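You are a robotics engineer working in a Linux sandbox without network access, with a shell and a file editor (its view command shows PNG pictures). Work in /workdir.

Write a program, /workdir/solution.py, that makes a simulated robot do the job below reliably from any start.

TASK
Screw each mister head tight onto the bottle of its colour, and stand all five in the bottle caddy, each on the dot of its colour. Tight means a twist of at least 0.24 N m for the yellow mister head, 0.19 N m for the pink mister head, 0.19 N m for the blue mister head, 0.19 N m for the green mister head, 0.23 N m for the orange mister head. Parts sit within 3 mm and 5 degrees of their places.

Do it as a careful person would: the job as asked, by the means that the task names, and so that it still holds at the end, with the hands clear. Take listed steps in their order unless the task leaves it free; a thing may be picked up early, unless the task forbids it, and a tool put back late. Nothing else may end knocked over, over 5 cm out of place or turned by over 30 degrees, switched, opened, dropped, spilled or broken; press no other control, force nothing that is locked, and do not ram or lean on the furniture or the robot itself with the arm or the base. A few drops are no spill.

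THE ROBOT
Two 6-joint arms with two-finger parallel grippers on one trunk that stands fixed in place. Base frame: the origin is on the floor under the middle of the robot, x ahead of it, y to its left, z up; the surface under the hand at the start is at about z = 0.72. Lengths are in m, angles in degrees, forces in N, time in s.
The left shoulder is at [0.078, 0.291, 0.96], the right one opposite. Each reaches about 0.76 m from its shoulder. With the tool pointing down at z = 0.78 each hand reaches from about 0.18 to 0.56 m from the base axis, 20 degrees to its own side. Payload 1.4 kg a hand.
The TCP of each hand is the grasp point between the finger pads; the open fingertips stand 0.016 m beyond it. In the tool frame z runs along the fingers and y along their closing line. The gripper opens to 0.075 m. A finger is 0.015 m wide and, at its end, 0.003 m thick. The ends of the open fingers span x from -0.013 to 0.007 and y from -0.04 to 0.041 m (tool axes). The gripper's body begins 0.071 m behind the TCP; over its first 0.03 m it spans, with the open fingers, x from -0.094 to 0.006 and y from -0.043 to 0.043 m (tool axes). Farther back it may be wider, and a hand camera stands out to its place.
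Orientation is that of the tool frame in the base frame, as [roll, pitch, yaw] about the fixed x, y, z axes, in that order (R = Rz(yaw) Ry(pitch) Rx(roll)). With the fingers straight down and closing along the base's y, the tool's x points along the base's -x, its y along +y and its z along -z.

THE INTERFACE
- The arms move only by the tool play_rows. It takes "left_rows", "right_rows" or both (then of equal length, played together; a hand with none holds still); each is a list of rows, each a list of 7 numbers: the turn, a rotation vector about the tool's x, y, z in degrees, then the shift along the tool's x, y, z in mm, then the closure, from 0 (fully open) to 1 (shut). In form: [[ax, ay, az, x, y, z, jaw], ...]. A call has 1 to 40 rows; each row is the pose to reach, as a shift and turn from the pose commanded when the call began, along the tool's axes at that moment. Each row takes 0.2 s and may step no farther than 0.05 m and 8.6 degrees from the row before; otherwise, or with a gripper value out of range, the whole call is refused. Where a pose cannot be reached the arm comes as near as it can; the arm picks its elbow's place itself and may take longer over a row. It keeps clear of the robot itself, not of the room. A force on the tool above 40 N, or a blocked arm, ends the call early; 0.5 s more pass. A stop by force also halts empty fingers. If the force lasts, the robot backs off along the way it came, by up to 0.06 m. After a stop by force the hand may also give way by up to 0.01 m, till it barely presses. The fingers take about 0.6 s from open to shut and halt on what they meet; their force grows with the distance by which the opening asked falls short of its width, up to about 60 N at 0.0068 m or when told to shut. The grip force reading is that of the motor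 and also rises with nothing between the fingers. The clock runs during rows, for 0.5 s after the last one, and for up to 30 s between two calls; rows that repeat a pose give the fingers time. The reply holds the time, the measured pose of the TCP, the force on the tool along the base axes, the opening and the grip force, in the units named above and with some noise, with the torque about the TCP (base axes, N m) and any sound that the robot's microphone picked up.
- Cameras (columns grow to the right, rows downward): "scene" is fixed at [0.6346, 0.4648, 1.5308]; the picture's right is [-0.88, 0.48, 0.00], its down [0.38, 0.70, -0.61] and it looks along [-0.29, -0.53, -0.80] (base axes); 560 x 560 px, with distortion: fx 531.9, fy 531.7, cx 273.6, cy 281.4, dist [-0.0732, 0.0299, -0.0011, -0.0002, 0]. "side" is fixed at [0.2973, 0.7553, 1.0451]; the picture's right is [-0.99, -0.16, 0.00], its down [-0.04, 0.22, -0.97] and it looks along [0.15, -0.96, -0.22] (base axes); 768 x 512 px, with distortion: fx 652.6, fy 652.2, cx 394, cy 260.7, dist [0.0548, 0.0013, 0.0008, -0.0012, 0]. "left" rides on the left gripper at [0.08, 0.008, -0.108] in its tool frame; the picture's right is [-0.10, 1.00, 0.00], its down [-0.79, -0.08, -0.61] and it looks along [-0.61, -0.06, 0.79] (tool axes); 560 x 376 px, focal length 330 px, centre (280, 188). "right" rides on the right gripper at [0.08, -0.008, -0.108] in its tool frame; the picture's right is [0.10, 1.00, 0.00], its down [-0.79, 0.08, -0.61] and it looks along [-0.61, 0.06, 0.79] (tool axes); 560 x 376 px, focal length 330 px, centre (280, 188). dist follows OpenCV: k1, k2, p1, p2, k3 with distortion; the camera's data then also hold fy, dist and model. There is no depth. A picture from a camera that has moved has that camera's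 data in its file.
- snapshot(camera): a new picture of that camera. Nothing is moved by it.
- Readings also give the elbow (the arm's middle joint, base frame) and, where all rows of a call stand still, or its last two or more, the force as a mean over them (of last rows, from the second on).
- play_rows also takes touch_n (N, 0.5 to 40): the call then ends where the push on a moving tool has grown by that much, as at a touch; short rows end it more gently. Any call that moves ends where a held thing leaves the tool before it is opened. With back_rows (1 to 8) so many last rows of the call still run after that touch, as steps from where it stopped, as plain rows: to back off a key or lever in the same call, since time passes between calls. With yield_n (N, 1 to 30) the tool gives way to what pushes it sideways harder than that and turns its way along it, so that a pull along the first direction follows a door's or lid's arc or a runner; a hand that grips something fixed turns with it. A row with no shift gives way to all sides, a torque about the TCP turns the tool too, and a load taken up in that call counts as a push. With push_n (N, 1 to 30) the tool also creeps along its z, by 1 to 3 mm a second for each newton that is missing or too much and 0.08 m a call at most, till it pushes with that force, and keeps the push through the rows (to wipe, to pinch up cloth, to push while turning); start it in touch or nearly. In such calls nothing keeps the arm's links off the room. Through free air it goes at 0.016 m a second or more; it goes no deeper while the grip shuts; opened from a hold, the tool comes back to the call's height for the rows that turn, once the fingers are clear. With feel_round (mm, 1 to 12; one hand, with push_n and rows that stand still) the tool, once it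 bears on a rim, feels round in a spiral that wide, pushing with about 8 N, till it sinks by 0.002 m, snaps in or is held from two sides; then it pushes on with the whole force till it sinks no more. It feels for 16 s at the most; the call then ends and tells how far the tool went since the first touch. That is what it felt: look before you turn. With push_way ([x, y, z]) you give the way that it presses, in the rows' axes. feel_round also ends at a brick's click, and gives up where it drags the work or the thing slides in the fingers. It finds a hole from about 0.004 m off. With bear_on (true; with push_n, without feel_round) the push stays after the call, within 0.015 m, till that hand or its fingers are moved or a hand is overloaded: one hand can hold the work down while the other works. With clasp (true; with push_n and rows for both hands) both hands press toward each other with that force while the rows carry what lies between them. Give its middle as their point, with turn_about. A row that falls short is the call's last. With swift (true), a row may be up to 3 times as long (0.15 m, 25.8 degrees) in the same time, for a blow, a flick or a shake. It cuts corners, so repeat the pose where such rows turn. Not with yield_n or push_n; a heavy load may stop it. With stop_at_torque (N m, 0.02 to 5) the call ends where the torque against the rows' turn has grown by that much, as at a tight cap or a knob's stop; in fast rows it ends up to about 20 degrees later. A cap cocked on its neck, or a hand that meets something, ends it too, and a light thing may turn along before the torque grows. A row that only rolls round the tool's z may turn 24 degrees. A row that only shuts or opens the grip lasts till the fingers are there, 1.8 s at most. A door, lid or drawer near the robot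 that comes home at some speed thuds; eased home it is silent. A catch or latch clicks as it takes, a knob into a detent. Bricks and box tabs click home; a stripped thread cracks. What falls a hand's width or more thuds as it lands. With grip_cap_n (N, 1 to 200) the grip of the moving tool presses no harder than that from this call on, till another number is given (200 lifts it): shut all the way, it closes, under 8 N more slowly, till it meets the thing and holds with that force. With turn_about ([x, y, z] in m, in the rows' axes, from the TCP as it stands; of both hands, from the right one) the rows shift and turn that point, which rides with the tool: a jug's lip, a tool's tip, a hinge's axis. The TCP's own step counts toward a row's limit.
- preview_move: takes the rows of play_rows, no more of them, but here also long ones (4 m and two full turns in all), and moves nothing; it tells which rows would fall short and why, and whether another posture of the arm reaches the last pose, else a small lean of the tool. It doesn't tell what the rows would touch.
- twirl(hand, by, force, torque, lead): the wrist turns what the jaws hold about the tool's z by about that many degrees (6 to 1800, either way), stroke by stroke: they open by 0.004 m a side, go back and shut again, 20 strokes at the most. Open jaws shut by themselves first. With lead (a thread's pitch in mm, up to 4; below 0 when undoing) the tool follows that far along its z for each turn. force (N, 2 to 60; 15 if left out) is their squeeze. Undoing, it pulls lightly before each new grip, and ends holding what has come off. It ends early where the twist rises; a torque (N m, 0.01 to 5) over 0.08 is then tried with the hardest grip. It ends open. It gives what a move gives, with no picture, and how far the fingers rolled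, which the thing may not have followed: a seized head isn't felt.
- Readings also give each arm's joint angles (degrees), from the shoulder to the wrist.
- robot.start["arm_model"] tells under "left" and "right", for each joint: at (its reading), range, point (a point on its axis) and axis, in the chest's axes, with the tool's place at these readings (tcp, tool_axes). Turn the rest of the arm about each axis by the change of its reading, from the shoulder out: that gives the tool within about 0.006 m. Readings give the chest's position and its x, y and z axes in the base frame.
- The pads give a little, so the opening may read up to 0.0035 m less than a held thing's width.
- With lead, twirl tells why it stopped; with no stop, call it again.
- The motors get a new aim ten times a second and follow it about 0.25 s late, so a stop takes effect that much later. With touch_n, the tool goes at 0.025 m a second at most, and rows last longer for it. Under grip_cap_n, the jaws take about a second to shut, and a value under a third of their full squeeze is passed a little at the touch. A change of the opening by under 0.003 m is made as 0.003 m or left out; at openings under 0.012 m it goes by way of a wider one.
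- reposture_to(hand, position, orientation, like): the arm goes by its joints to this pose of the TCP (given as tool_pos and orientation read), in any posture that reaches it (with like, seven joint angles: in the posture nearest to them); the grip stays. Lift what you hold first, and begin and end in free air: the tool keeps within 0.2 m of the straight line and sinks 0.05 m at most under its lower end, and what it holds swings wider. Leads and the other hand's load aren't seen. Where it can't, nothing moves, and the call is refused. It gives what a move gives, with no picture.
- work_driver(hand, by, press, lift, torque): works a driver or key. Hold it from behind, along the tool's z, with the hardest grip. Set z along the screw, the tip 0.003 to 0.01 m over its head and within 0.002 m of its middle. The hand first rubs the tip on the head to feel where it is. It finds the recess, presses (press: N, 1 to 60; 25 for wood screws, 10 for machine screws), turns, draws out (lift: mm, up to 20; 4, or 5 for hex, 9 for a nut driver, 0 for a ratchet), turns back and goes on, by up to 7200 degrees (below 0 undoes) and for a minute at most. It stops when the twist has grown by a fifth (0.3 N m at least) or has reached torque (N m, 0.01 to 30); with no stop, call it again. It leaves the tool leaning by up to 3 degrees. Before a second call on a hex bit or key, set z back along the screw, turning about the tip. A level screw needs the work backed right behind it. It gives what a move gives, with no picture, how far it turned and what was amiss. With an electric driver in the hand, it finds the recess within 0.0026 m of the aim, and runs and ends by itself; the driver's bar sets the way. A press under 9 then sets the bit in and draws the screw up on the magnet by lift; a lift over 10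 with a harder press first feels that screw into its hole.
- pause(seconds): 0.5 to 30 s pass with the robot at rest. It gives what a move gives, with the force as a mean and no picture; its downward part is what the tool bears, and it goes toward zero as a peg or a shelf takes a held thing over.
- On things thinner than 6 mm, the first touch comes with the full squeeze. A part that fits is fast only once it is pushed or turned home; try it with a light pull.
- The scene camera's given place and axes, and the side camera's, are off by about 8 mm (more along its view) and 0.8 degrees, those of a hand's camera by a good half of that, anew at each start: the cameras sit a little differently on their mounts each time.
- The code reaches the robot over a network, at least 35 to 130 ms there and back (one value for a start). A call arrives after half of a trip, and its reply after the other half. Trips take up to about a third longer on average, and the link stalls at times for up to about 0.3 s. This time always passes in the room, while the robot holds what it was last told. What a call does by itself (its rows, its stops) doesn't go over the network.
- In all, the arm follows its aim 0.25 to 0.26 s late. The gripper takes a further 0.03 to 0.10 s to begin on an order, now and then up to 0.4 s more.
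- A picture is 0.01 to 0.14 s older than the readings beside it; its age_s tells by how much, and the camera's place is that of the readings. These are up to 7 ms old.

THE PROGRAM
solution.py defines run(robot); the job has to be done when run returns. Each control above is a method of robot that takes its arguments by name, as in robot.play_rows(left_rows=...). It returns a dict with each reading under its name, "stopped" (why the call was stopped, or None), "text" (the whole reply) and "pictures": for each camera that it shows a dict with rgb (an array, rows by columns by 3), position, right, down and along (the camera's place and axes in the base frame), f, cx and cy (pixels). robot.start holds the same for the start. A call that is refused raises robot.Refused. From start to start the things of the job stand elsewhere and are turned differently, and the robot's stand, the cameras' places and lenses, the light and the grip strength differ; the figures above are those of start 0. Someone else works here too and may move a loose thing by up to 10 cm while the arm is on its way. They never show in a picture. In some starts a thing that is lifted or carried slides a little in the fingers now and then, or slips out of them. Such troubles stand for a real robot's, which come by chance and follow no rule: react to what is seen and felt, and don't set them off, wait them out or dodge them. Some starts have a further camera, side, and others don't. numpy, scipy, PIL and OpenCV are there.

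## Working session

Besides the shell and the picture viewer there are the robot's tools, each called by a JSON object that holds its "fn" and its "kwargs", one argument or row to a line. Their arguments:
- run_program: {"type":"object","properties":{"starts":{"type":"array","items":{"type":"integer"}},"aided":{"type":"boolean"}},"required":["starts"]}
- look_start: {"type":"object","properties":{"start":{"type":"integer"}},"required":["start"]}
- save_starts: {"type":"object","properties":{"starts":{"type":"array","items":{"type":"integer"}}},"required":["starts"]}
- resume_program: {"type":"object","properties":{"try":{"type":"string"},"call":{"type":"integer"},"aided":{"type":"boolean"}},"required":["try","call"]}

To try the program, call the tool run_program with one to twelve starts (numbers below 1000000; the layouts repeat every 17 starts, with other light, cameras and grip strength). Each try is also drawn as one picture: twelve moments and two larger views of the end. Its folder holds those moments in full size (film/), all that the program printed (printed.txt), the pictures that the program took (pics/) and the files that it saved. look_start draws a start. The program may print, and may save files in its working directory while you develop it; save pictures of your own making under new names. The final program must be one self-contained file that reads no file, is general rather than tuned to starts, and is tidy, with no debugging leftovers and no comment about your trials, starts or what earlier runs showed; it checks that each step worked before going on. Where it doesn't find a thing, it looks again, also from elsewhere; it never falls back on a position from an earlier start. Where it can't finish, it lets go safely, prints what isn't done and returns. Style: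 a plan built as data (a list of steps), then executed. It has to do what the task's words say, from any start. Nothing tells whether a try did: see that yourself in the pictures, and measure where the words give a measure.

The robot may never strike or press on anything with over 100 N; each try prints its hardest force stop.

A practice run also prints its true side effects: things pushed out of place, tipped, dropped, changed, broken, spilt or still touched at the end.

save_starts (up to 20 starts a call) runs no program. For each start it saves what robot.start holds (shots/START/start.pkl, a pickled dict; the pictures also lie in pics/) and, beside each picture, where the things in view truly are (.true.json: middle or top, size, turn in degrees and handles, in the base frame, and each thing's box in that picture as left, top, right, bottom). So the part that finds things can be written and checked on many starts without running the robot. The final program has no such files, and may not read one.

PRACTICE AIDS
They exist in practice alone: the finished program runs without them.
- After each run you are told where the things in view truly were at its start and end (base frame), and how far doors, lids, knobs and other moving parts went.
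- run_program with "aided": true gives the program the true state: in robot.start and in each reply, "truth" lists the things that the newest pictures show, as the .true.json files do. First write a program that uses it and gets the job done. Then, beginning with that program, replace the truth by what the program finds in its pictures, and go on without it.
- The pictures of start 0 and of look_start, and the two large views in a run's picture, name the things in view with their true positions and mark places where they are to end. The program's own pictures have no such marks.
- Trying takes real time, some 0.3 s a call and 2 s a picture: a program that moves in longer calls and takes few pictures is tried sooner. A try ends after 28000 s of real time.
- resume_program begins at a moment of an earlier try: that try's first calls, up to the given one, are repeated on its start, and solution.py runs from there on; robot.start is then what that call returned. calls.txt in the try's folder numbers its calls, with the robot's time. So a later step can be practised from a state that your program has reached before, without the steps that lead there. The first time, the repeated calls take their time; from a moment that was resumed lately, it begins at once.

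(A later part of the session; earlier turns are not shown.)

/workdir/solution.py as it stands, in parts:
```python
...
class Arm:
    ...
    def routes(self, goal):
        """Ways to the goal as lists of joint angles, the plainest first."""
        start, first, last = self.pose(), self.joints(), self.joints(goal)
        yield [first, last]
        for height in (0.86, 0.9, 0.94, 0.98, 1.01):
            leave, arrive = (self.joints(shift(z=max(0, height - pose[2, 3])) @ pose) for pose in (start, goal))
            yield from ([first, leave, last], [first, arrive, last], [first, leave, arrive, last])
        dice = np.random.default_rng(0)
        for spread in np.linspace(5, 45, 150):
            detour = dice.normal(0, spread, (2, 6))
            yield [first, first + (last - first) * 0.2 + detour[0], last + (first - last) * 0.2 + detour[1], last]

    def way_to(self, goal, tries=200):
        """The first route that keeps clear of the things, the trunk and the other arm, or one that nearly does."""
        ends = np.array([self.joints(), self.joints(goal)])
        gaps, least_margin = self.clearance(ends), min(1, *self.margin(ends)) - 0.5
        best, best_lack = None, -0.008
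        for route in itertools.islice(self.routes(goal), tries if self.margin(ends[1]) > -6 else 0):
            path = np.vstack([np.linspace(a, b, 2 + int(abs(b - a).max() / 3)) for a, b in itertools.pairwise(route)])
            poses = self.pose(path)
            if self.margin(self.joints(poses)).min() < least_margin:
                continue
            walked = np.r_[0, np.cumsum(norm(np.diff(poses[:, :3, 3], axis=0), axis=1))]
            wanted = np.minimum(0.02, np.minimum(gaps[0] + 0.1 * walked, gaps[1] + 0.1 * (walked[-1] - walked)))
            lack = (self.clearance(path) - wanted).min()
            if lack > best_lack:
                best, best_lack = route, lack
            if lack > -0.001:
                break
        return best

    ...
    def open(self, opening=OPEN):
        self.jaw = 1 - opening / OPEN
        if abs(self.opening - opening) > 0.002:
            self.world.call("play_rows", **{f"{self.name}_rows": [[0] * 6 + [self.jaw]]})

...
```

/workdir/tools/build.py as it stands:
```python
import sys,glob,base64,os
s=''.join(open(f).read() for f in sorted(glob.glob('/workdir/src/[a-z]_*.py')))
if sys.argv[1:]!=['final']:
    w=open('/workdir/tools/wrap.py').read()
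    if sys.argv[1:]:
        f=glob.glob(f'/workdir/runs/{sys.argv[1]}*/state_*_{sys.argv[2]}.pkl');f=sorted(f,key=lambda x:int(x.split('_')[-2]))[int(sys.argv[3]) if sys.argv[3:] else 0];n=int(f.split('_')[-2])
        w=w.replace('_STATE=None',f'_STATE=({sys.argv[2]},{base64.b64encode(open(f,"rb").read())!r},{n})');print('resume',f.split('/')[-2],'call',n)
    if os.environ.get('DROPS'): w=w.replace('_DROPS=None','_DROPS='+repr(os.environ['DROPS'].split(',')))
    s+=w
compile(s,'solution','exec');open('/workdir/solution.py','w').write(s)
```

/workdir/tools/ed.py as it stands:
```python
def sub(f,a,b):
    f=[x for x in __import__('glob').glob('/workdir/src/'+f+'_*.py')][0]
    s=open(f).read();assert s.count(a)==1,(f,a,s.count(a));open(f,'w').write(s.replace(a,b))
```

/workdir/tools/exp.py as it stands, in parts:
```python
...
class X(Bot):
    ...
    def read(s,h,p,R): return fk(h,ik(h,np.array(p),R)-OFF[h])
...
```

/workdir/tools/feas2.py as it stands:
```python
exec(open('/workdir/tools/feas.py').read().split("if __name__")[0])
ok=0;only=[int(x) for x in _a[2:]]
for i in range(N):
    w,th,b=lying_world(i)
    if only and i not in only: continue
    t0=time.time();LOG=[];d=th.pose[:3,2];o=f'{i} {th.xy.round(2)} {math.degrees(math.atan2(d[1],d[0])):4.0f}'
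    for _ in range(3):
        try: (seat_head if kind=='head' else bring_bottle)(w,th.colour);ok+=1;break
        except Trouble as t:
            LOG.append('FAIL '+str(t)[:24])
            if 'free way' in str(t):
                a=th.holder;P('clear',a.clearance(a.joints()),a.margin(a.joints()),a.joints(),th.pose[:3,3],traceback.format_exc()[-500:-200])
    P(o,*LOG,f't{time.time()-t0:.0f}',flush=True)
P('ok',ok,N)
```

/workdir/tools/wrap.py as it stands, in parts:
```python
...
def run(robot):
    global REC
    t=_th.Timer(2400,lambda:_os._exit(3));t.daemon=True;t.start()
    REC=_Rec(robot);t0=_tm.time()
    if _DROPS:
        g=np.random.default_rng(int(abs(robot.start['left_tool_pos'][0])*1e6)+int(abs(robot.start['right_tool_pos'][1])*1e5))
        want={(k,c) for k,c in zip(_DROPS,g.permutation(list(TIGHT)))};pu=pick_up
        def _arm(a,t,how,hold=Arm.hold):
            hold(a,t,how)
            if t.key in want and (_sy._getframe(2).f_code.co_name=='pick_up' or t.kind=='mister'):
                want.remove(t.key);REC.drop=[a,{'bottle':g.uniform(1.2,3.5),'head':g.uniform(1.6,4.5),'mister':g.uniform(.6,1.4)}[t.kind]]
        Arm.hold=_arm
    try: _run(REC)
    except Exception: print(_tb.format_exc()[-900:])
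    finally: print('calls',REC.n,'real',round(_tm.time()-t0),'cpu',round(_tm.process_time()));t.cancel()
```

```bash
cd /workdir; python - <<'EOF'
exec(open('/workdir/tools/ed.py').read())
sub('d','''        for spread in np.linspace(5, 45, 150):
            detour = dice.normal(0, spread, (2, 6))
''','''        for spread in np.linspace(5, 45, 380):
            detour = spread * dice.normal([0, -0.5, -0.5, 0, 0, 0], 0.8, (2, 6))    # shoulder and elbow tend to lift
''')
sub('d','def way_to(self, goal, tries=200):','def way_to(self, goal, tries=400):')
EOF
awk 'length>120{print FILENAME": "FNR}' src/*.py
(timeout 570 python tools/feas2.py bottle 40 12 > out/f1.txt 2>&1 &  timeout 570 python tools/fake3.py 4 6 16 > out/f2.txt 2>&1; wait); cat out/f1.txt out/f2.txt; DROPS=bottle,head python tools/build.py; grep -n "_DROPS=" solution.py
```

```text
12 [0.37 0.18]   51 bL60/0:0.4 t5
ok 1 40
4 calls 340 rows 2672 pics 114 cpu 9 
     bL0/0:0.0 hR20/0:0.2 mR*-0/0:0.0 mL0/0:0.0 
     bL20/0:0.1 hR0/0:0.1 mR*-0/0:0.0 mL10/0:0.1 
     bL0/0:0.0 hR20/0:0.2 mR*-0/0:0.0 mR*-0/0:0.1 
     bL0/0:0.0 hR20/0:0.2 mR*0/0:0.0 mL0/0:0.0 
     bL0/0:0.0 hR10/0:0.1 mR*-0/0:0.0 mR*0/0:0.1
6 calls 347 rows 2778 pics 116 cpu 9 
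     bL0/0:0.0 hR-15/0:0.2 mR*0/0:0.1 mL20/0:0.1 
     bL40/0:0.5 hR0/0:0.1 mR*0/0:0.1 mL20/0:0.1 
     bL0/0:0.0 hR30/-25:0.3 mR*0/0:0.1 mR20/0:0.1 
     bL20/0:0.1 hR0/0:0.1 mR*0/0:0.1 mL10/0:0.1 
     bL0/0:0.0 hR10/0:0.2 mR*0/0:0.1 mR*-0/0:0.2
16 calls 345 rows 2727 pics 116 cpu 9 
     bL0/0:0.0 hR20/0:0.2 mR*-0/0:0.0 mL0/0:0.1 
     bL20/0:0.1 hR0/0:0.1 mR*0/0:0.0 mL20/0:0.1 
     bL0/0:0.0 hR10/0:0.1 mR*0/0:0.0 mR20/0:0.1 
     bL0/0:0.0 hR20/0:0.2 mR*-0/0:0.0 mL0/0:0.0 
     bL0/0:0.0 hR0/0:0.1 mR*0/0:0.0 mR*0/0:0.1
1869:_DROPS=['bottle', 'head']
```

```bash
cd /workdir; sed -i 's/Timer(2400/Timer(3300/' tools/wrap.py; DROPS=bottle,head python tools/build.py
```

```text
(no output)
```

{"fn": "run_program", "kwargs": {
  "starts": [401,402,403,404,405,406,407,408],
  "aided": true
}}

```text
start 401: the program ran to its end; ended at 1264 s after 704 calls; force stops 0; side effects: none; picture: runs/020_start401/film.png
truly, at the start (base frame, m): bottle caddy middle [0.39, 0.041, 0.74], turned -79.0 degrees; yellow mister bottle middle [0.342, 0.258, 0.766], turned -99.0 degrees; pink mister bottle middle [0.559, 0.175, 0.766], turned -117.0 degrees; blue mister bottle middle [0.263, 0.212, 0.766], turned -107.0 degrees; green mister bottle middle [0.524, 0.26, 0.766], turned -94.0 degrees; orange mister bottle middle [0.443, 0.221, 0.766], turned -104.0 degrees; yellow mister head middle [0.531, -0.194, 0.794], turned -95.0 degrees; pink mister head middle [0.409, -0.136, 0.794], turned 85.0 degrees; blue mister head middle [0.577, -0.151, 0.794], turned 85.0 degrees; green mister head middle [0.447, -0.187, 0.794], turned -95.0 degrees; orange mister head middle [0.493, -0.144, 0.794], turned 85.0 degrees; battery cover middle [0.414,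 0.498, 0.727], turned -90.0 degrees; battery pack middle [0.418, 0.407, 0.736], turned -90.0 degrees; blue arcade button middle [0.483, 0.445, 0.734], turned -90.0 degrees; red arcade button middle [0.483, 0.509, 0.734], turned -90.0 degrees; screen cloth middle [0.501, -0.467, 0.741], its own corners [[0.494, -0.351, 0.721], [0.483, -0.453, 0.721], [0.431, -0.604, 0.721], [0.548, -0.413, 0.747]], 26% lying open
truly, at the end (base frame, m): bottle caddy middle [0.39, 0.041, 0.74], turned -79.0 degrees; yellow mister bottle middle [0.41, 0.113, 0.77], turned 165.0 degrees; pink mister bottle middle [0.424, 0.047, 0.77], turned 68.0 degrees; blue mister bottle middle [0.436, -0.02, 0.77], turned 7.0 degrees; green mister bottle middle [0.343, 0.101, 0.77], turned -7.0 degrees; orange mister bottle middle [0.37, -0.033, 0.77], turned -179.0 degrees; yellow mister head middle [0.417, 0.124, 0.795], turned -120.0 degrees; pink mister head middle [0.435, 0.041, 0.795], turned 151.0 degrees; blue mister head middle [0.447, -0.026, 0.795], turned 151.0 degrees; green mister head middle [0.337, 0.112, 0.795], turned -60.0 degrees; orange mister head middle [0.379, -0.042, 0.795], turned 136.0 degrees; battery pack middle [0.418, 0.407, 0.736], turned -90.0 degrees; battery cover middle [0.414, 0.498, 0.727], turned -90.0 degrees; blue arcade button middle [0.483, 0.445, 0.734], turned -90.0 degrees; screen cloth middle [0.501, -0.467, 0.741], its own corners [[0.494, -0.351, 0.721], [0.483, -0.453, 0.721], [0.431, -0.604, 0.721], [0.548, -0.413, 0.747]], 26% lying open; red arcade button middle [0.483, 0.509, 0.734], turned -90.0 degrees

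start 402: the program ran to its end; ended at 1018 s after 578 calls; force stops 0; side effects: none; picture: runs/020_start402/film.png
truly, at the start (base frame, m): bottle caddy middle [0.429, 0.047, 0.74], turned -84.0 degrees; yellow mister bottle middle [0.342, 0.258, 0.766], turned -99.0 degrees; pink mister bottle middle [0.573, 0.234, 0.766], turned -82.0 degrees; blue mister bottle middle [0.253, 0.242, 0.766], turned -88.0 degrees; green mister bottle middle [0.488, 0.254, 0.766], turned -97.0 degrees; orange mister bottle middle [0.414, 0.208, 0.766], turned -81.0 degrees; yellow mister head middle [0.446, -0.192, 0.794], turned -99.0 degrees; pink mister head middle [0.328, -0.127, 0.794], turned 81.0 degrees; blue mister head middle [0.494, -0.152, 0.794], turned 81.0 degrees; green mister head middle [0.363, -0.179, 0.794], turned -99.0 degrees; orange mister head middle [0.411, -0.139, 0.794], turned 81.0 degrees; battery pack middle [0.418, 0.407, 0.736], turned -90.0 degrees; screen cloth middle [0.501, -0.467, 0.741], its own corners [[0.494, -0.351, 0.721], [0.483, -0.453, 0.721], [0.431, -0.604, 0.721], [0.548, -0.413, 0.747]], 26% lying open; white arcade button middle [0.513, 0.385, 0.734], turned -90.0 degrees; blue arcade button middle [0.483, 0.445, 0.734], turned -90.0 degrees; white arcade button middle [0.578, 0.385, 0.734], turned -90.0 degrees
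truly, at the end (base frame, m): bottle caddy middle [0.429, 0.047, 0.74], turned -84.0 degrees; yellow mister bottle middle [0.455, 0.118, 0.77], turned 64.0 degrees; pink mister bottle middle [0.463, 0.052, 0.77], turned -131.0 degrees; blue mister bottle middle [0.287, 0.002, 0.766], turned -32.0 degrees; green mister bottle middle [0.388, 0.11, 0.77], turned -118.0 degrees; orange mister bottle middle [0.403, -0.024, 0.77], turned -58.0 degrees; yellow mister head middle [0.461, 0.129, 0.795], turned -120.0 degrees; pink mister head middle [0.475, 0.049, 0.795], turned 166.0 degrees; blue mister head middle [0.323, 0.072, 0.742], turned 20.0 degrees; green mister head middle [0.382, 0.099, 0.795], turned 60.0 degrees; orange mister head middle [0.397, -0.013, 0.795], turned -60.0 degrees; battery pack middle [0.418, 0.407, 0.736], turned -90.0 degrees; battery cover middle [0.414, 0.498, 0.727], turned -90.0 degrees; blue arcade button middle [0.483, 0.445, 0.734], turned -90.0 degrees; red arcade button middle [0.483, 0.509, 0.734], turned -90.0 degrees; screen cloth middle [0.501, -0.467, 0.741], its own corners [[0.494, -0.351, 0.721], [0.483, -0.453, 0.721], [0.431, -0.604, 0.721], [0.548, -0.413, 0.747]], 26% lying open

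start 403: the program ran to its end; ended at 1225 s after 689 calls; force stops 0; side effects: none; picture: runs/020_start403/film.png
truly, at the start (base frame, m): bottle caddy middle [0.406, 0.053, 0.74], turned -88.0 degrees; yellow mister bottle middle [0.34, 0.254, 0.766], turned -88.0 degrees; pink mister bottle middle [0.576, 0.226, 0.766], turned -69.0 degrees; blue mister bottle middle [0.263, 0.205, 0.766], turned -97.0 degrees; green mister bottle middle [0.488, 0.251, 0.766], turned -97.0 degrees; orange mister bottle middle [0.414, 0.208, 0.766], turned -81.0 degrees; yellow mister head middle [0.469, -0.175, 0.794], turned -83.0 degrees; pink mister head middle [0.338, -0.145, 0.794], turned 97.0 degrees; blue mister head middle [0.504, -0.124, 0.794], turned 97.0 degrees; green mister head middle [0.385, -0.186, 0.794], turned -83.0 degrees; orange mister head middle [0.421, -0.134, 0.794], turned 97.0 degrees; battery pack middle [0.418, 0.407, 0.736], turned -90.0 degrees; battery cover middle [0.414, 0.498, 0.727], turned -90.0 degrees; screen cloth middle [0.501, -0.467, 0.741], its own corners [[0.494, -0.351, 0.721], [0.483, -0.453, 0.721], [0.431, -0.604, 0.721], [0.548, -0.413, 0.747]], 26% lying open; blue arcade button middle [0.483, 0.445, 0.734], turned -90.0 degrees; red arcade button middle [0.483, 0.509, 0.734], turned -90.0 degrees
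truly, at the end (base frame, m): bottle caddy middle [0.406, 0.053, 0.74], turned -88.0 degrees; yellow mister bottle middle [0.438, 0.122, 0.77], turned 72.0 degrees; pink mister bottle middle [0.44, 0.054, 0.77], turned -100.0 degrees; blue mister bottle middle [0.442, -0.013, 0.77], turned -28.0 degrees; green mister bottle middle [0.37, 0.12, 0.77], turned 122.0 degrees; orange mister bottle middle [0.375, -0.015, 0.77], turned 180.0 degrees; yellow mister head middle [0.441, 0.134, 0.795], turned -105.0 degrees; pink mister head middle [0.451, 0.047, 0.795], turned 150.0 degrees; blue mister head middle [0.453, -0.019, 0.795], turned 150.0 degrees; green mister head middle [0.364, 0.109, 0.795], turned 60.0 degrees; orange mister head middle [0.381, -0.026, 0.795], turned 120.0 degrees; battery pack middle [0.418, 0.407, 0.736], turned -90.0 degrees; battery cover middle [0.414, 0.498, 0.727], turned -90.0 degrees; blue arcade button middle [0.483, 0.445, 0.734], turned -90.0 degrees; screen cloth middle [0.501, -0.467, 0.741], its own corners [[0.494, -0.351, 0.721], [0.483, -0.453, 0.721], [0.431, -0.604, 0.721], [0.548, -0.413, 0.747]], 26% lying open; red arcade button middle [0.483, 0.509, 0.734], turned -90.0 degrees

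start 404: the program ran to its end; ended at 3391 s after 1650 calls; force stops 0; side effects: mi green head on the floor; picture: runs/020_start404/film.png
truly, at the start (base frame, m): bottle caddy middle [0.387, 0.037, 0.74], turned -92.0 degrees; yellow mister bottle middle [0.342, 0.258, 0.766], turned -99.0 degrees; pink mister bottle middle [0.558, 0.131, 0.766], turned -93.0 degrees; blue mister bottle middle [0.265, 0.23, 0.766], turned -84.0 degrees; green mister bottle middle [0.538, 0.238, 0.766], turned -76.0 degrees; orange mister bottle middle [0.447, 0.239, 0.766], turned -92.0 degrees; yellow mister head middle [0.525, -0.194, 0.794], turned -83.0 degrees; pink mister head middle [0.394, -0.164, 0.794], turned 97.0 degrees; blue mister head middle [0.56, -0.143, 0.794], turned 97.0 degrees; green mister head middle [0.441, -0.205, 0.794], turned -83.0 degrees; orange mister head middle [0.477, -0.154, 0.794], turned 97.0 degrees; screen cloth middle [0.501, -0.467, 0.741], its own corners [[0.494, -0.351, 0.721], [0.483, -0.453, 0.721], [0.431, -0.604, 0.721], [0.548, -0.413, 0.747]], 26% lying open; drip stand middle [0.48, -0.177, 0.768], turned -83.0 degrees; battery pack middle [0.418, 0.407, 0.736], turned -90.0 degrees; white arcade button middle [0.513, 0.385, 0.734], turned -90.0 degrees; mister leaflet middle [0.712, -0.023, 0.853], turned -90.0 degrees
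truly, at the end (base frame, m): bottle caddy middle [0.387, 0.037, 0.74], turned -92.0 degrees; yellow mister bottle middle [0.102, 0.261, 0.028], turned 93.0 degrees; pink mister bottle middle [0.421, 0.034, 0.77], turned -172.0 degrees; blue mister bottle middle [0.419, -0.032, 0.77], turned -139.0 degrees; green mister bottle middle [0.246, 0.02, 0.766], turned 21.0 degrees; orange mister bottle middle [0.35, -0.029, 0.77], turned -109.0 degrees; yellow mister head middle [0.525, -0.194, 0.794], turned -83.0 degrees; pink mister head middle [0.432, 0.028, 0.795], turned 150.0 degrees; blue mister head middle [0.428, -0.041, 0.795], turned 135.0 degrees; green mister head middle [0.292, 0.086, 0.018], turned 124.0 degrees; orange mister head middle [0.337, -0.029, 0.795], turned 0.0 degrees; battery pack middle [0.418, 0.407, 0.736], turned -90.0 degrees; battery cover middle [0.414, 0.498, 0.727], turned -90.0 degrees; blue arcade button middle [0.483, 0.445, 0.734], turned -90.0 degrees; red arcade button middle [0.483, 0.509, 0.734], turned -90.0 degrees; screen cloth middle [0.501, -0.467, 0.741], its own corners [[0.494, -0.351, 0.721], [0.483, -0.453, 0.721], [0.431, -0.604, 0.721], [0.548, -0.413, 0.747]], 26% lying open

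start 405: the program ran to its end; ended at 2199 s after 1066 calls; force stops 0; side effects: none; picture: runs/020_start405/film.png
truly, at the start (base frame, m): bottle caddy middle [0.396, 0.038, 0.74], turned -86.0 degrees; yellow mister bottle middle [0.342, 0.258, 0.766], turned -99.0 degrees; pink mister bottle middle [0.55, 0.111, 0.766], turned -77.0 degrees; blue mister bottle middle [0.25, 0.224, 0.766], turned -86.0 degrees; green mister bottle middle [0.497, 0.264, 0.766], turned -121.0 degrees; orange mister bottle middle [0.412, 0.234, 0.766], turned -90.0 degrees; yellow mister head middle [0.48, -0.195, 0.794], turned -95.0 degrees; pink mister head middle [0.359, -0.138, 0.794], turned 85.0 degrees; blue mister head middle [0.526, -0.151, 0.794], turned 85.0 degrees; green mister head middle [0.397, -0.188, 0.794], turned -95.0 degrees; orange mister head middle [0.442, -0.145, 0.794], turned 85.0 degrees; battery pack middle [0.418, 0.407, 0.736], turned -90.0 degrees; battery cover middle [0.414, 0.498, 0.727], turned -90.0 degrees; screen cloth middle [0.501, -0.467, 0.741], its own corners [[0.494, -0.351, 0.721], [0.483, -0.453, 0.721], [0.431, -0.604, 0.721], [0.548, -0.413, 0.747]], 26% lying open; blue arcade button middle [0.483, 0.445, 0.734], turned -90.0 degrees; red arcade button middle [0.483, 0.509, 0.734], turned -90.0 degrees
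truly, at the end (base frame, m): bottle caddy middle [0.396, 0.038, 0.74], turned -86.0 degrees; yellow mister bottle middle [0.425, 0.108, 0.77], turned 62.0 degrees; pink mister bottle middle [0.43, 0.04, 0.77], turned -121.0 degrees; blue mister bottle middle [0.773, -0.154, 0.029], turned -115.0 degrees; green mister bottle middle [0.357, 0.104, 0.77], turned -22.0 degrees; orange mister bottle middle [0.368, -0.032, 0.77], turned 67.0 degrees; yellow mister head middle [0.429, 0.12, 0.795], turned -105.0 degrees; pink mister head middle [0.441, 0.034, 0.795], turned 151.0 degrees; blue mister head middle [0.526, -0.151, 0.794], turned 85.0 degrees; green mister head middle [0.351, 0.115, 0.795], turned -60.0 degrees; orange mister head middle [0.359, -0.024, 0.795], turned -45.0 degrees; battery pack middle [0.418, 0.407, 0.736], turned -90.0 degrees; blue arcade button middle [0.483, 0.445, 0.734], turned -90.0 degrees; screen cloth middle [0.501, -0.467, 0.741], its own corners [[0.494, -0.351, 0.721], [0.483, -0.453, 0.721], [0.431, -0.604, 0.721], [0.548, -0.413, 0.747]], 26% lying open; white arcade button middle [0.513, 0.385, 0.734], turned -90.0 degrees; yellow arcade button middle [0.548, 0.445, 0.734], turned -90.0 degrees

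start 406: the program ran to its end; ended at 1176 s after 630 calls; force stops 0; side effects: mi orange head on the floor; picture: runs/020_start406/film.png
truly, at the start (base frame, m): bottle caddy middle [0.44, 0.032, 0.74], turned -91.0 degrees; yellow mister bottle middle [0.342, 0.258, 0.766], turned -99.0 degrees; pink mister bottle middle [0.558, 0.142, 0.766], turned -95.0 degrees; blue mister bottle middle [0.264, 0.264, 0.766], turned -83.0 degrees; green mister bottle middle [0.543, 0.226, 0.766], turned -89.0 degrees; orange mister bottle middle [0.436, 0.206, 0.766], turned -87.0 degrees; yellow mister head middle [0.429, -0.189, 0.794], turned -86.0 degrees; pink mister head middle [0.301, -0.15, 0.794], turned 94.0 degrees; blue mister head middle [0.468, -0.139, 0.794], turned 94.0 degrees; green mister head middle [0.346, -0.194, 0.794], turned -86.0 degrees; orange mister head middle [0.385, -0.145, 0.794], turned 94.0 degrees; drip stand middle [0.386, -0.168, 0.768], turned -86.0 degrees; battery pack middle [0.418, 0.407, 0.736], turned -90.0 degrees; white arcade button middle [0.513, 0.385, 0.734], turned -90.0 degrees; blue arcade button middle [0.483, 0.445, 0.734], turned -90.0 degrees; white arcade button middle [0.578, 0.385, 0.734], turned -90.0 degrees
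truly, at the end (base frame, m): bottle caddy middle [0.44, 0.032, 0.74], turned -91.0 degrees; yellow mister bottle middle [0.476, 0.099, 0.77], turned 61.0 degrees; pink mister bottle middle [0.474, 0.03, 0.77], turned 55.0 degrees; blue mister bottle middle [0.473, -0.036, 0.77], turned 136.0 degrees; green mister bottle middle [0.406, 0.099, 0.77], turned 146.0 degrees; orange mister bottle middle [0.221, -0.029, 0.747], turned 49.0 degrees; yellow mister head middle [0.479, 0.111, 0.795], turned -105.0 degrees; pink mister head middle [0.485, 0.037, 0.795], turned -150.0 degrees; blue mister head middle [0.476, -0.049, 0.795], turned 105.0 degrees; green mister head middle [0.4, 0.088, 0.795], turned 60.0 degrees; orange mister head middle [0.067, -0.354, 0.018], turned -69.0 degrees; battery pack middle [0.418, 0.407, 0.736], turned -90.0 degrees; screen cloth middle [0.501, -0.467, 0.741], its own corners [[0.494, -0.351, 0.721], [0.483, -0.453, 0.721], [0.431, -0.604, 0.721], [0.548, -0.413, 0.747]], 26% lying open; white arcade button middle [0.513, 0.385, 0.734], turned -90.0 degrees; drip stand middle [0.386, -0.168, 0.768], turned -86.0 degrees; white arcade button middle [0.578, 0.385, 0.734], turned -90.0 degrees

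start 407: the program ran to its end; ended at 1063 s after 613 calls; force stops 0; side effects: none; picture: runs/020_start407/film.png
truly, at the start (base frame, m): bottle caddy middle [0.463, 0.032, 0.74], turned -86.0 degrees; yellow mister bottle middle [0.342, 0.258, 0.766], turned -99.0 degrees; pink mister bottle middle [0.564, 0.192, 0.766], turned -88.0 degrees; blue mister bottle middle [0.258, 0.219, 0.766], turned -82.0 degrees; green mister bottle middle [0.487, 0.258, 0.766], turned -99.0 degrees; orange mister bottle middle [0.414, 0.208, 0.766], turned -81.0 degrees; yellow mister head middle [0.371, -0.185, 0.794], turned -93.0 degrees; pink mister head middle [0.247, -0.133, 0.794], turned 87.0 degrees; blue mister head middle [0.415, -0.141, 0.794], turned 87.0 degrees; green mister head middle [0.287, -0.181, 0.794], turned -93.0 degrees; orange mister head middle [0.331, -0.137, 0.794], turned 87.0 degrees; drip stand middle [0.33, -0.16, 0.768], turned -93.0 degrees; battery pack middle [0.418, 0.407, 0.736], turned -90.0 degrees; white arcade button middle [0.513, 0.385, 0.734], turned -90.0 degrees; blue arcade button middle [0.483, 0.445, 0.734], turned -90.0 degrees; white arcade button middle [0.578, 0.385, 0.734], turned -90.0 degrees
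truly, at the end (base frame, m): bottle caddy middle [0.463, 0.032, 0.74], turned -86.0 degrees; yellow mister bottle middle [0.493, 0.101, 0.77], turned 8.0 degrees; pink mister bottle middle [0.294, -0.002, 0.766], turned -116.0 degrees; blue mister bottle middle [0.502, -0.034, 0.77], turned -150.0 degrees; green mister bottle middle [0.425, 0.097, 0.77], turned 46.0 degrees; orange mister bottle middle [0.433, -0.038, 0.77], turned -26.0 degrees; yellow mister head middle [0.506, 0.101, 0.795], turned -180.0 degrees; pink mister head middle [0.211, -0.036, 0.738], turned -148.0 degrees; blue mister head middle [0.513, -0.04, 0.795], turned 150.0 degrees; green mister head middle [0.418, 0.086, 0.795], turned 60.0 degrees; orange mister head middle [0.44, -0.049, 0.795], turned 120.0 degrees; battery pack middle [0.418, 0.407, 0.736], turned -90.0 degrees; battery cover middle [0.414, 0.498, 0.727], turned -90.0 degrees; blue arcade button middle [0.483, 0.445, 0.734], turned -90.0 degrees; drip stand middle [0.33, -0.16, 0.768], turned -93.0 degrees; screen cloth middle [0.501, -0.467, 0.741], its own corners [[0.494, -0.351, 0.721], [0.483, -0.453, 0.721], [0.431, -0.604, 0.721], [0.548, -0.413, 0.747]], 26% lying open

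start 408: the program ran to its end; ended at 1420 s after 863 calls; force stops 0; side effects: mi green head on the floor; picture: runs/020_start408/film.png
truly, at the start (base frame, m): bottle caddy middle [0.396, 0.046, 0.74], turned -99.0 degrees; yellow mister bottle middle [0.342, 0.258, 0.766], turned -99.0 degrees; pink mister bottle middle [0.544, 0.097, 0.766], turned -114.0 degrees; blue mister bottle middle [0.257, 0.256, 0.766], turned -94.0 degrees; green mister bottle middle [0.544, 0.228, 0.766], turned -100.0 degrees; orange mister bottle middle [0.428, 0.247, 0.766], turned -102.0 degrees; yellow mister head middle [0.435, -0.18, 0.794], turned -90.0 degrees; pink mister head middle [0.31, -0.132, 0.794], turned 90.0 degrees; blue mister head middle [0.478, -0.133, 0.794], turned 90.0 degrees; green mister head middle [0.351, -0.179, 0.794], turned -90.0 degrees; orange mister head middle [0.394, -0.133, 0.794], turned 90.0 degrees; battery pack middle [0.418, 0.407, 0.736], turned -90.0 degrees; battery cover middle [0.414, 0.498, 0.727], turned -90.0 degrees; blue arcade button middle [0.483, 0.445, 0.734], turned -90.0 degrees; red arcade button middle [0.483, 0.509, 0.734], turned -90.0 degrees; screen cloth middle [0.501, -0.467, 0.741], its own corners [[0.494, -0.351, 0.721], [0.483, -0.453, 0.721], [0.431, -0.604, 0.721], [0.548, -0.413, 0.747]], 26% lying open
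truly, at the end (base frame, m): bottle caddy middle [0.396, 0.046, 0.74], turned -99.0 degrees; yellow mister bottle middle [0.441, 0.109, 0.77], turned 16.0 degrees; pink mister bottle middle [0.429, 0.042, 0.77], turned -139.0 degrees; blue mister bottle middle [0.42, -0.026, 0.77], turned -55.0 degrees; green mister bottle middle [0.252, -0.003, 0.766], turned -158.0 degrees; orange mister bottle middle [0.352, -0.015, 0.77], turned -44.0 degrees; yellow mister head middle [0.447, 0.12, 0.795], turned -120.0 degrees; pink mister head middle [0.44, 0.036, 0.795], turned 150.0 degrees; blue mister head middle [0.429, -0.035, 0.795], turned 135.0 degrees; green mister head middle [-0.172, -0.655, 0.018], turned -38.0 degrees; orange mister head middle [0.34, -0.012, 0.795], turned -15.0 degrees; battery pack middle [0.418, 0.407, 0.736], turned -90.0 degrees; battery cover middle [0.414, 0.498, 0.727], turned -90.0 degrees; blue arcade button middle [0.483, 0.445, 0.734], turned -90.0 degrees; red arcade button middle [0.483, 0.509, 0.734], turned -90.0 degrees; white arcade button middle [0.513, 0.385, 0.734], turned -90.0 degrees
```

```bash
cd /workdir; for s in 401 402 403 404 405 406 407 408; do echo "=== $s $(tail -1 runs/020_start$s/out.txt)"; grep -v "^[0-9]* ## \|stroke\|proof\|lift check\|  vec \|off dot\|watch\|survey\|torque grew\|^[0-9]*    \(grasp\|line_up\|set_down\|tighten\|seat_head\|stand_in\|inspect\|carry\)" runs/020_start$s/out.txt | cut -c1-140 | head -22; done
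```

```text
=== 401 704 calls 704 real 1042 cpu 106
137    INJECT drop of the pink bottle row 6
138     heard: thud
139 bring bottle: the pink bottle slipped out of the left hand
184    recognise the pink bottle 0.8639 [0.591 0.118 0.746] 86.1107
193    stopped: stopped in row 5 (left hand): the held thing left the tool; the commanded pose is now the measured one
193 bring bottle: the pink bottle slipped out of the left hand
238    recognise the pink bottle 0.8726 [0.609 0.144 0.747] 86.3299
385    INJECT drop of the blue head row 0
387 seat head: the blue head slipped out of the right hand
435    recognise the blue head 0.8515 [ 0.58  -0.141  0.804] 3.9408
704 calls 704 real 1042 cpu 106
=== 402 578 calls 578 real 845 cpu 79
41    INJECT drop of the yellow bottle row 0
43 bring bottle: the yellow bottle slipped out of the left hand
87    recognise the yellow bottle 0.6796 [0.333 0.267 0.72 ] 0.0482
305    INJECT drop of the blue head row 8
306     heard: thud
307 seat head: the blue head slipped out of the right hand
352    recognise the blue head 0.8705 [0.324 0.069 0.753] 84.6349
352 seat head: no way to carry the blue head was found
352 seat head: no way to carry the blue head was found
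352 seat head: no way to carry the blue head was found
352 seat head: no way to carry the blue head was found
575 seat head: no way to carry the blue head was found
575 seat head: no way to carry the blue head was found
575 seat head: no way to carry the blue head was found
575 seat head: no way to carry the blue head was found
575 seat head: no way to carry the blue head was found
578 Not done: the blue head is not screwed tight onto its bottle.
578 Not done: the blue mister does not stand on its dot.
578 calls 578 real 845 cpu 79
=== 403 689 calls 689 real 1018 cpu 102
169    INJECT drop of the pink bottle row 5
171 bring bottle: the pink bottle slipped out of the left hand
218    recognise the pink bottle 0.8946 [0.54  0.073 0.747] 86.5141
245    search r pi-b d[-0.4 -5.5 -0.9] tilt 88.8 e[2.3 -3.2 3.3] T88
465    INJECT drop of the green head row 8
467 seat head: the green head slipped out of the right hand
513    recognise the green head 0.8941 [ 0.385 -0.197  0.815] 7.5234
689 calls 689 real 1018 cpu 102
=== 404 1650 calls 1650 real 2149 cpu 385
100    INJECT drop of the yellow bottle row 6
102     heard: thud
102 bring bottle: the yellow bottle slipped out of the left hand
148    recognise the yellow bottle -0.1448 [0.118 0.362 0.752] 110.4563
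160    recognise the yellow bottle 0.042 [0.534 0.47  0.791] 141.7868
172    recognise the yellow bottle 0.2 [0.364 0.287 0.761] 110.6554
172 find parts: the yellow bottle was not found
216    recognise the yellow bottle 0.11 [0.55  0.422 0.805] 163.165
228    recognise the yellow bottle 0.0702 [ 0.323 -0.367  0.782] 127.8815
239    recognise the yellow bottle 0.1392 [0.485 0.405 0.785] 119.5936
239 find parts: the yellow bottle was not found
284    recognise the yellow bottle -0.0556 [0.209 0.358 0.738] 90.0406
296    recognise the yellow bottle 0.0307 [0.2   0.322 0.803] 154.1581
307    recognise the yellow bottle 0.0528 [ 0.268 -0.283  0.805] 155.0144
307 find parts: the yellow bottle was not found
352    recognise the yellow bottle -0.0965 [0.199 0.367 0.735] 90.0391
365    recognise the yellow bottle 0.1098 [0.544 0.426 0.805] 154.165
377    recognise the yellow bottle 0.2 [0.432 0.353 0.739] 74.4962
377 find parts: the yellow bottle was not found
499    recognise the blue head 0.8588 [ 0.563 -0.126  0.804] 0.5154
508    stopped: stopped in row 5 (left hand): the held thing left the tool; the commanded pose is now the measured one
508 bring bottle: the blue bottle slipped out of the left hand
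=== 405 1066 calls 1066 real 1506 cpu 170
230    INJECT drop of the blue bottle row 6
232     heard: thud
232 bring bottle: the blue bottle slipped out of the left hand
277    recognise the blue bottle 0.0379 [0.496 0.446 0.76 ] 78.0752
288    recognise the blue bottle 0.2651 [ 0.559 -0.39   0.873] 138.327
299    recognise the blue bottle 0.1444 [0.456 0.42  0.812] 163.165
299 find parts: the blue bottle was not found
343    recognise the blue bottle 0.2055 [ 0.639 -0.467  0.75 ] 107.2863
354    recognise the blue bottle 0.0624 [0.463 0.427 0.81 ] 163.165
365    recognise the blue bottle 0.1897 [ 0.59  -0.404  0.754] 105.4743
365 find parts: the blue bottle was not found
409    recognise the blue bottle 0.2548 [ 0.632 -0.393  0.738] 68.7392
420    recognise the blue bottle 0.0478 [0.481 0.446 0.741] 20.5298
431    recognise the blue bottle 0.1872 [ 0.584 -0.414  0.76 ] 114.1537
431 find parts: the blue bottle was not found
474    recognise the blue bottle 0.0564 [0.43  0.4   0.771] 101.7759
485    recognise the blue bottle 0.215 [ 0.634 -0.47   0.753] 111.0978
496    recognise the blue bottle 0.1006 [0.494 0.381 0.777] 116.2863
496 find parts: the blue bottle was not found
520    INJECT drop of the green head row 1
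522 seat head: the green head slipped out of the right hand
567    recognise the green head 0.8622 [ 0.392 -0.201  0.803] 4.4681
=== 406 630 calls 630 real 927 cpu 104
137    INJECT drop of the pink bottle row 0
139 bring bottle: the pink bottle slipped out of the left hand
185    recognise the pink bottle 0.8977 [0.551 0.15  0.746] 86.6101
185 bring bottle: no way to carry the pink bottle was found
185 bring bottle: no way to carry the pink bottle was found
185 bring bottle: no way to carry the pink bottle was found
185 bring bottle: no way to carry the pink bottle was found
384    INJECT drop of the orange head row 0
386     heard: thud
386 seat head: the orange head slipped out of the right hand
431    recognise the orange head 0.4155 [ 0.205 -0.032  0.759] 72.0302
442    recognise the orange head 0.6181 [ 0.646 -0.373  0.748] 82.5127
450    search r or-h UNSEEN
452    search r or-h UNSEEN
456    search l or-h UNSEEN
458    search l or-h UNSEEN
458 seat head: the orange head is not where it was
502    recognise the orange head 0.6424 [ 0.644 -0.371  0.743] 114.6324
502 seat head: no way to carry the orange head was found
502 seat head: no way to carry the orange head was found
502 seat head: no way to carry the orange head was found
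626 seat head: no way to carry the orange head was found
=== 407 613 calls 613 real 875 cpu 89
160    INJECT drop of the pink head row 4
162 seat head: the pink head slipped out of the right hand
204    recognise the pink head 0.8114 [ 0.209 -0.048  0.739] 99.0733
204 seat head: no way to carry the pink head was found
204 seat head: no way to carry the pink head was found
204 seat head: no way to carry the pink head was found
204 seat head: no way to carry the pink head was found
431    INJECT drop of the orange bottle row 4
433 bring bottle: the orange bottle slipped out of the left hand
479    recognise the orange bottle 0.8939 [0.343 0.199 0.745] 86.0649
610 seat head: no way to carry the pink head was found
610 seat head: no way to carry the pink head was found
610 seat head: no way to carry the pink head was found
610 seat head: no way to carry the pink head was found
610 seat head: no way to carry the pink head was found
613 Not done: the pink head is not screwed tight onto its bottle.
613 Not done: the pink mister does not stand on its dot.
613 calls 613 real 875 cpu 89
=== 408 863 calls 863 real 1049 cpu 76
145 stand in caddy: the yellow mister could not be lined up with the caddy
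290    INJECT drop of the blue bottle row 4
292 bring bottle: the blue bottle slipped out of the left hand
334    recognise the blue bottle 0.8965 [0.265 0.147 0.745] 86.311
354    search r bl-b d[1.2 1.7 -0. ] tilt 0.0 e[-0.1 0.3 -0.2] T0
465    INJECT drop of the green head row 9
466     heard: thud
467     heard: thud, thud
467 seat head: the green head slipped out of the right hand
502 find parts: the green head was not found
534 find parts: the green head was not found
563 find parts: the green head was not found
595 find parts: the green head was not found
737 find parts: the green head was not found
766 find parts: the green head was not found
798 find parts: the green head was not found
830 find parts: the green head was not found
859 find parts: the green head was not found
863 Not done: the green head is not screwed tight onto its bottle.
863 Not done: the green mister does not stand on its dot.
863 calls 863 real 1049 cpu 76
```

```bash
cd /workdir; for f in runs/01[0-8]*/out.txt runs/020*/out.txt; do grep -H -B2 -A1 "left the tool" $f | cut -c1-190 | sed 's/.*runs.//;s/out.txt//' ; done | grep -v "^--" | head -60; grep -A12 "^508    stopped" runs/020_start404/out.txt | cut -c1-170
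```

```text
018_start202/-369    grasp r gr-h d[1.4 -0.1 0.3] tilt 0.4 e[1.3 -1.1 0.4] T0
018_start202/-375    carry right  pitch 0 twist 0 cost 0.08 w 0.018 goal [0.296 0.   ] heading 140
018_start202/:376    stopped: stopped in row 11 (right hand): the held thing left the tool; the commanded pose is now the measured one
018_start202/-376 seat head: the green head slipped out of the right hand
018_start203/-453 ## 22 seat_head orange t 827.3
018_start203/-453    grasp r or-h d[0.1 -1.1 0.1] tilt 0.7 e[0.1 -0.7 0.3] T0
018_start203/:457    stopped: stopped in row 5 (right hand): the held thing left the tool; the commanded pose is now the measured one
018_start203/-457 seat head: the orange head slipped out of the right hand
018_start204/-439 ## 21 bring_bottle orange t 779.7
018_start204/-439    grasp l or-b d[-1. 0.3 -0. ] tilt 0.0 e[-0.9 0.7 -0.2] T0
018_start204/:442    stopped: stopped in row 5 (left hand): the held thing left the tool; the commanded pose is now the measured one
018_start204/-442 bring bottle: the orange bottle slipped out of the left hand
018_start204/-453    grasp l or-b d[0.5 -2.9 -0. ] tilt 0.0 e[-0.8 1. -0.2] T0
018_start204/-457    carry left  pitch 0 twist 0 cost 0.00 w 0.0301 goal [ 0.272 -0.   ] heading -0
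018_start204/:458    stopped: stopped in row 4 (left hand): the held thing left the tool; the commanded pose is now the measured one
018_start204/-458 bring bottle: the orange bottle slipped out of the left hand
018_start208/-36    grasp l ye-b d[-0.1 -0.5 -0. ] tilt 0.0 e[-0.2 0. -0.2] T0
018_start208/-40    carry left  pitch 0 twist 0 cost 0.00 w 0.0304 goal [ 0.269 -0.   ] heading 25
018_start208/:41    stopped: stopped in row 5 (left hand): the held thing left the tool; the commanded pose is now the measured one
018_start208/-41 bring bottle: the yellow bottle slipped out of the left hand
020_start401/-188    grasp l pi-b d[-0.3 2.6 -0.3] tilt 86.2 e[0.5 4. -0.3] T87
020_start401/-192    carry left  h 0.040 pitch 37 twist 0 cost 0.42 w 0.055 goal [0.591 0.118] heading -88
020_start401/:193    stopped: stopped in row 5 (left hand): the held thing left the tool; the commanded pose is now the measured one
020_start401/-193 bring bottle: the pink bottle slipped out of the left hand
020_start404/-502    grasp l bl-b d[-0.4 0.9 0. ] tilt 0.0 e[-1.1 1.1 -0.2] T0
020_start404/-507    carry left  h 0.080 pitch 0 twist 0 cost 0.00 w 0.0299 goal [ 0.262 -0.   ] heading 30
020_start404/:508    stopped: stopped in row 5 (left hand): the held thing left the tool; the commanded pose is now the measured one
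020_start404/-508 bring bottle: the blue bottle slipped out of the left hand
508    stopped: stopped in row 5 (left hand): the held thing left the tool; the commanded pose is now the measured one
508 bring bottle: the blue bottle slipped out of the left hand
544 ## 13 find_parts blue t 1032.7
544    watch left 1.58 -45 20 -50 0.25
546    watch left 1.89 135 32 50 0.25
550    watch right 2.46 60 44 50 0.25
552    watch right 3.02 150 44 0 0.25
553    recognise the blue bottle 0.8223 [0.259 0.193 0.745] 85.7217
557 ## 14 bring_bottle blue t 1104.8
557    grasp l bl-b d[-0.1 -0.4 0. ] tilt 85.7 e[-2.5 0.8 -0.8] T87
560    carry left  h 0.040 pitch 15 twist 0 cost 0.79 w 0.0563 goal [0.259 0.193] heading 5
562    set_down l bl-b* UNSEEN
568    set_down l bl-b d[16.3 -8.1 -3.2] tilt 87.1 e[-1.2 2. 0. ] T87
```

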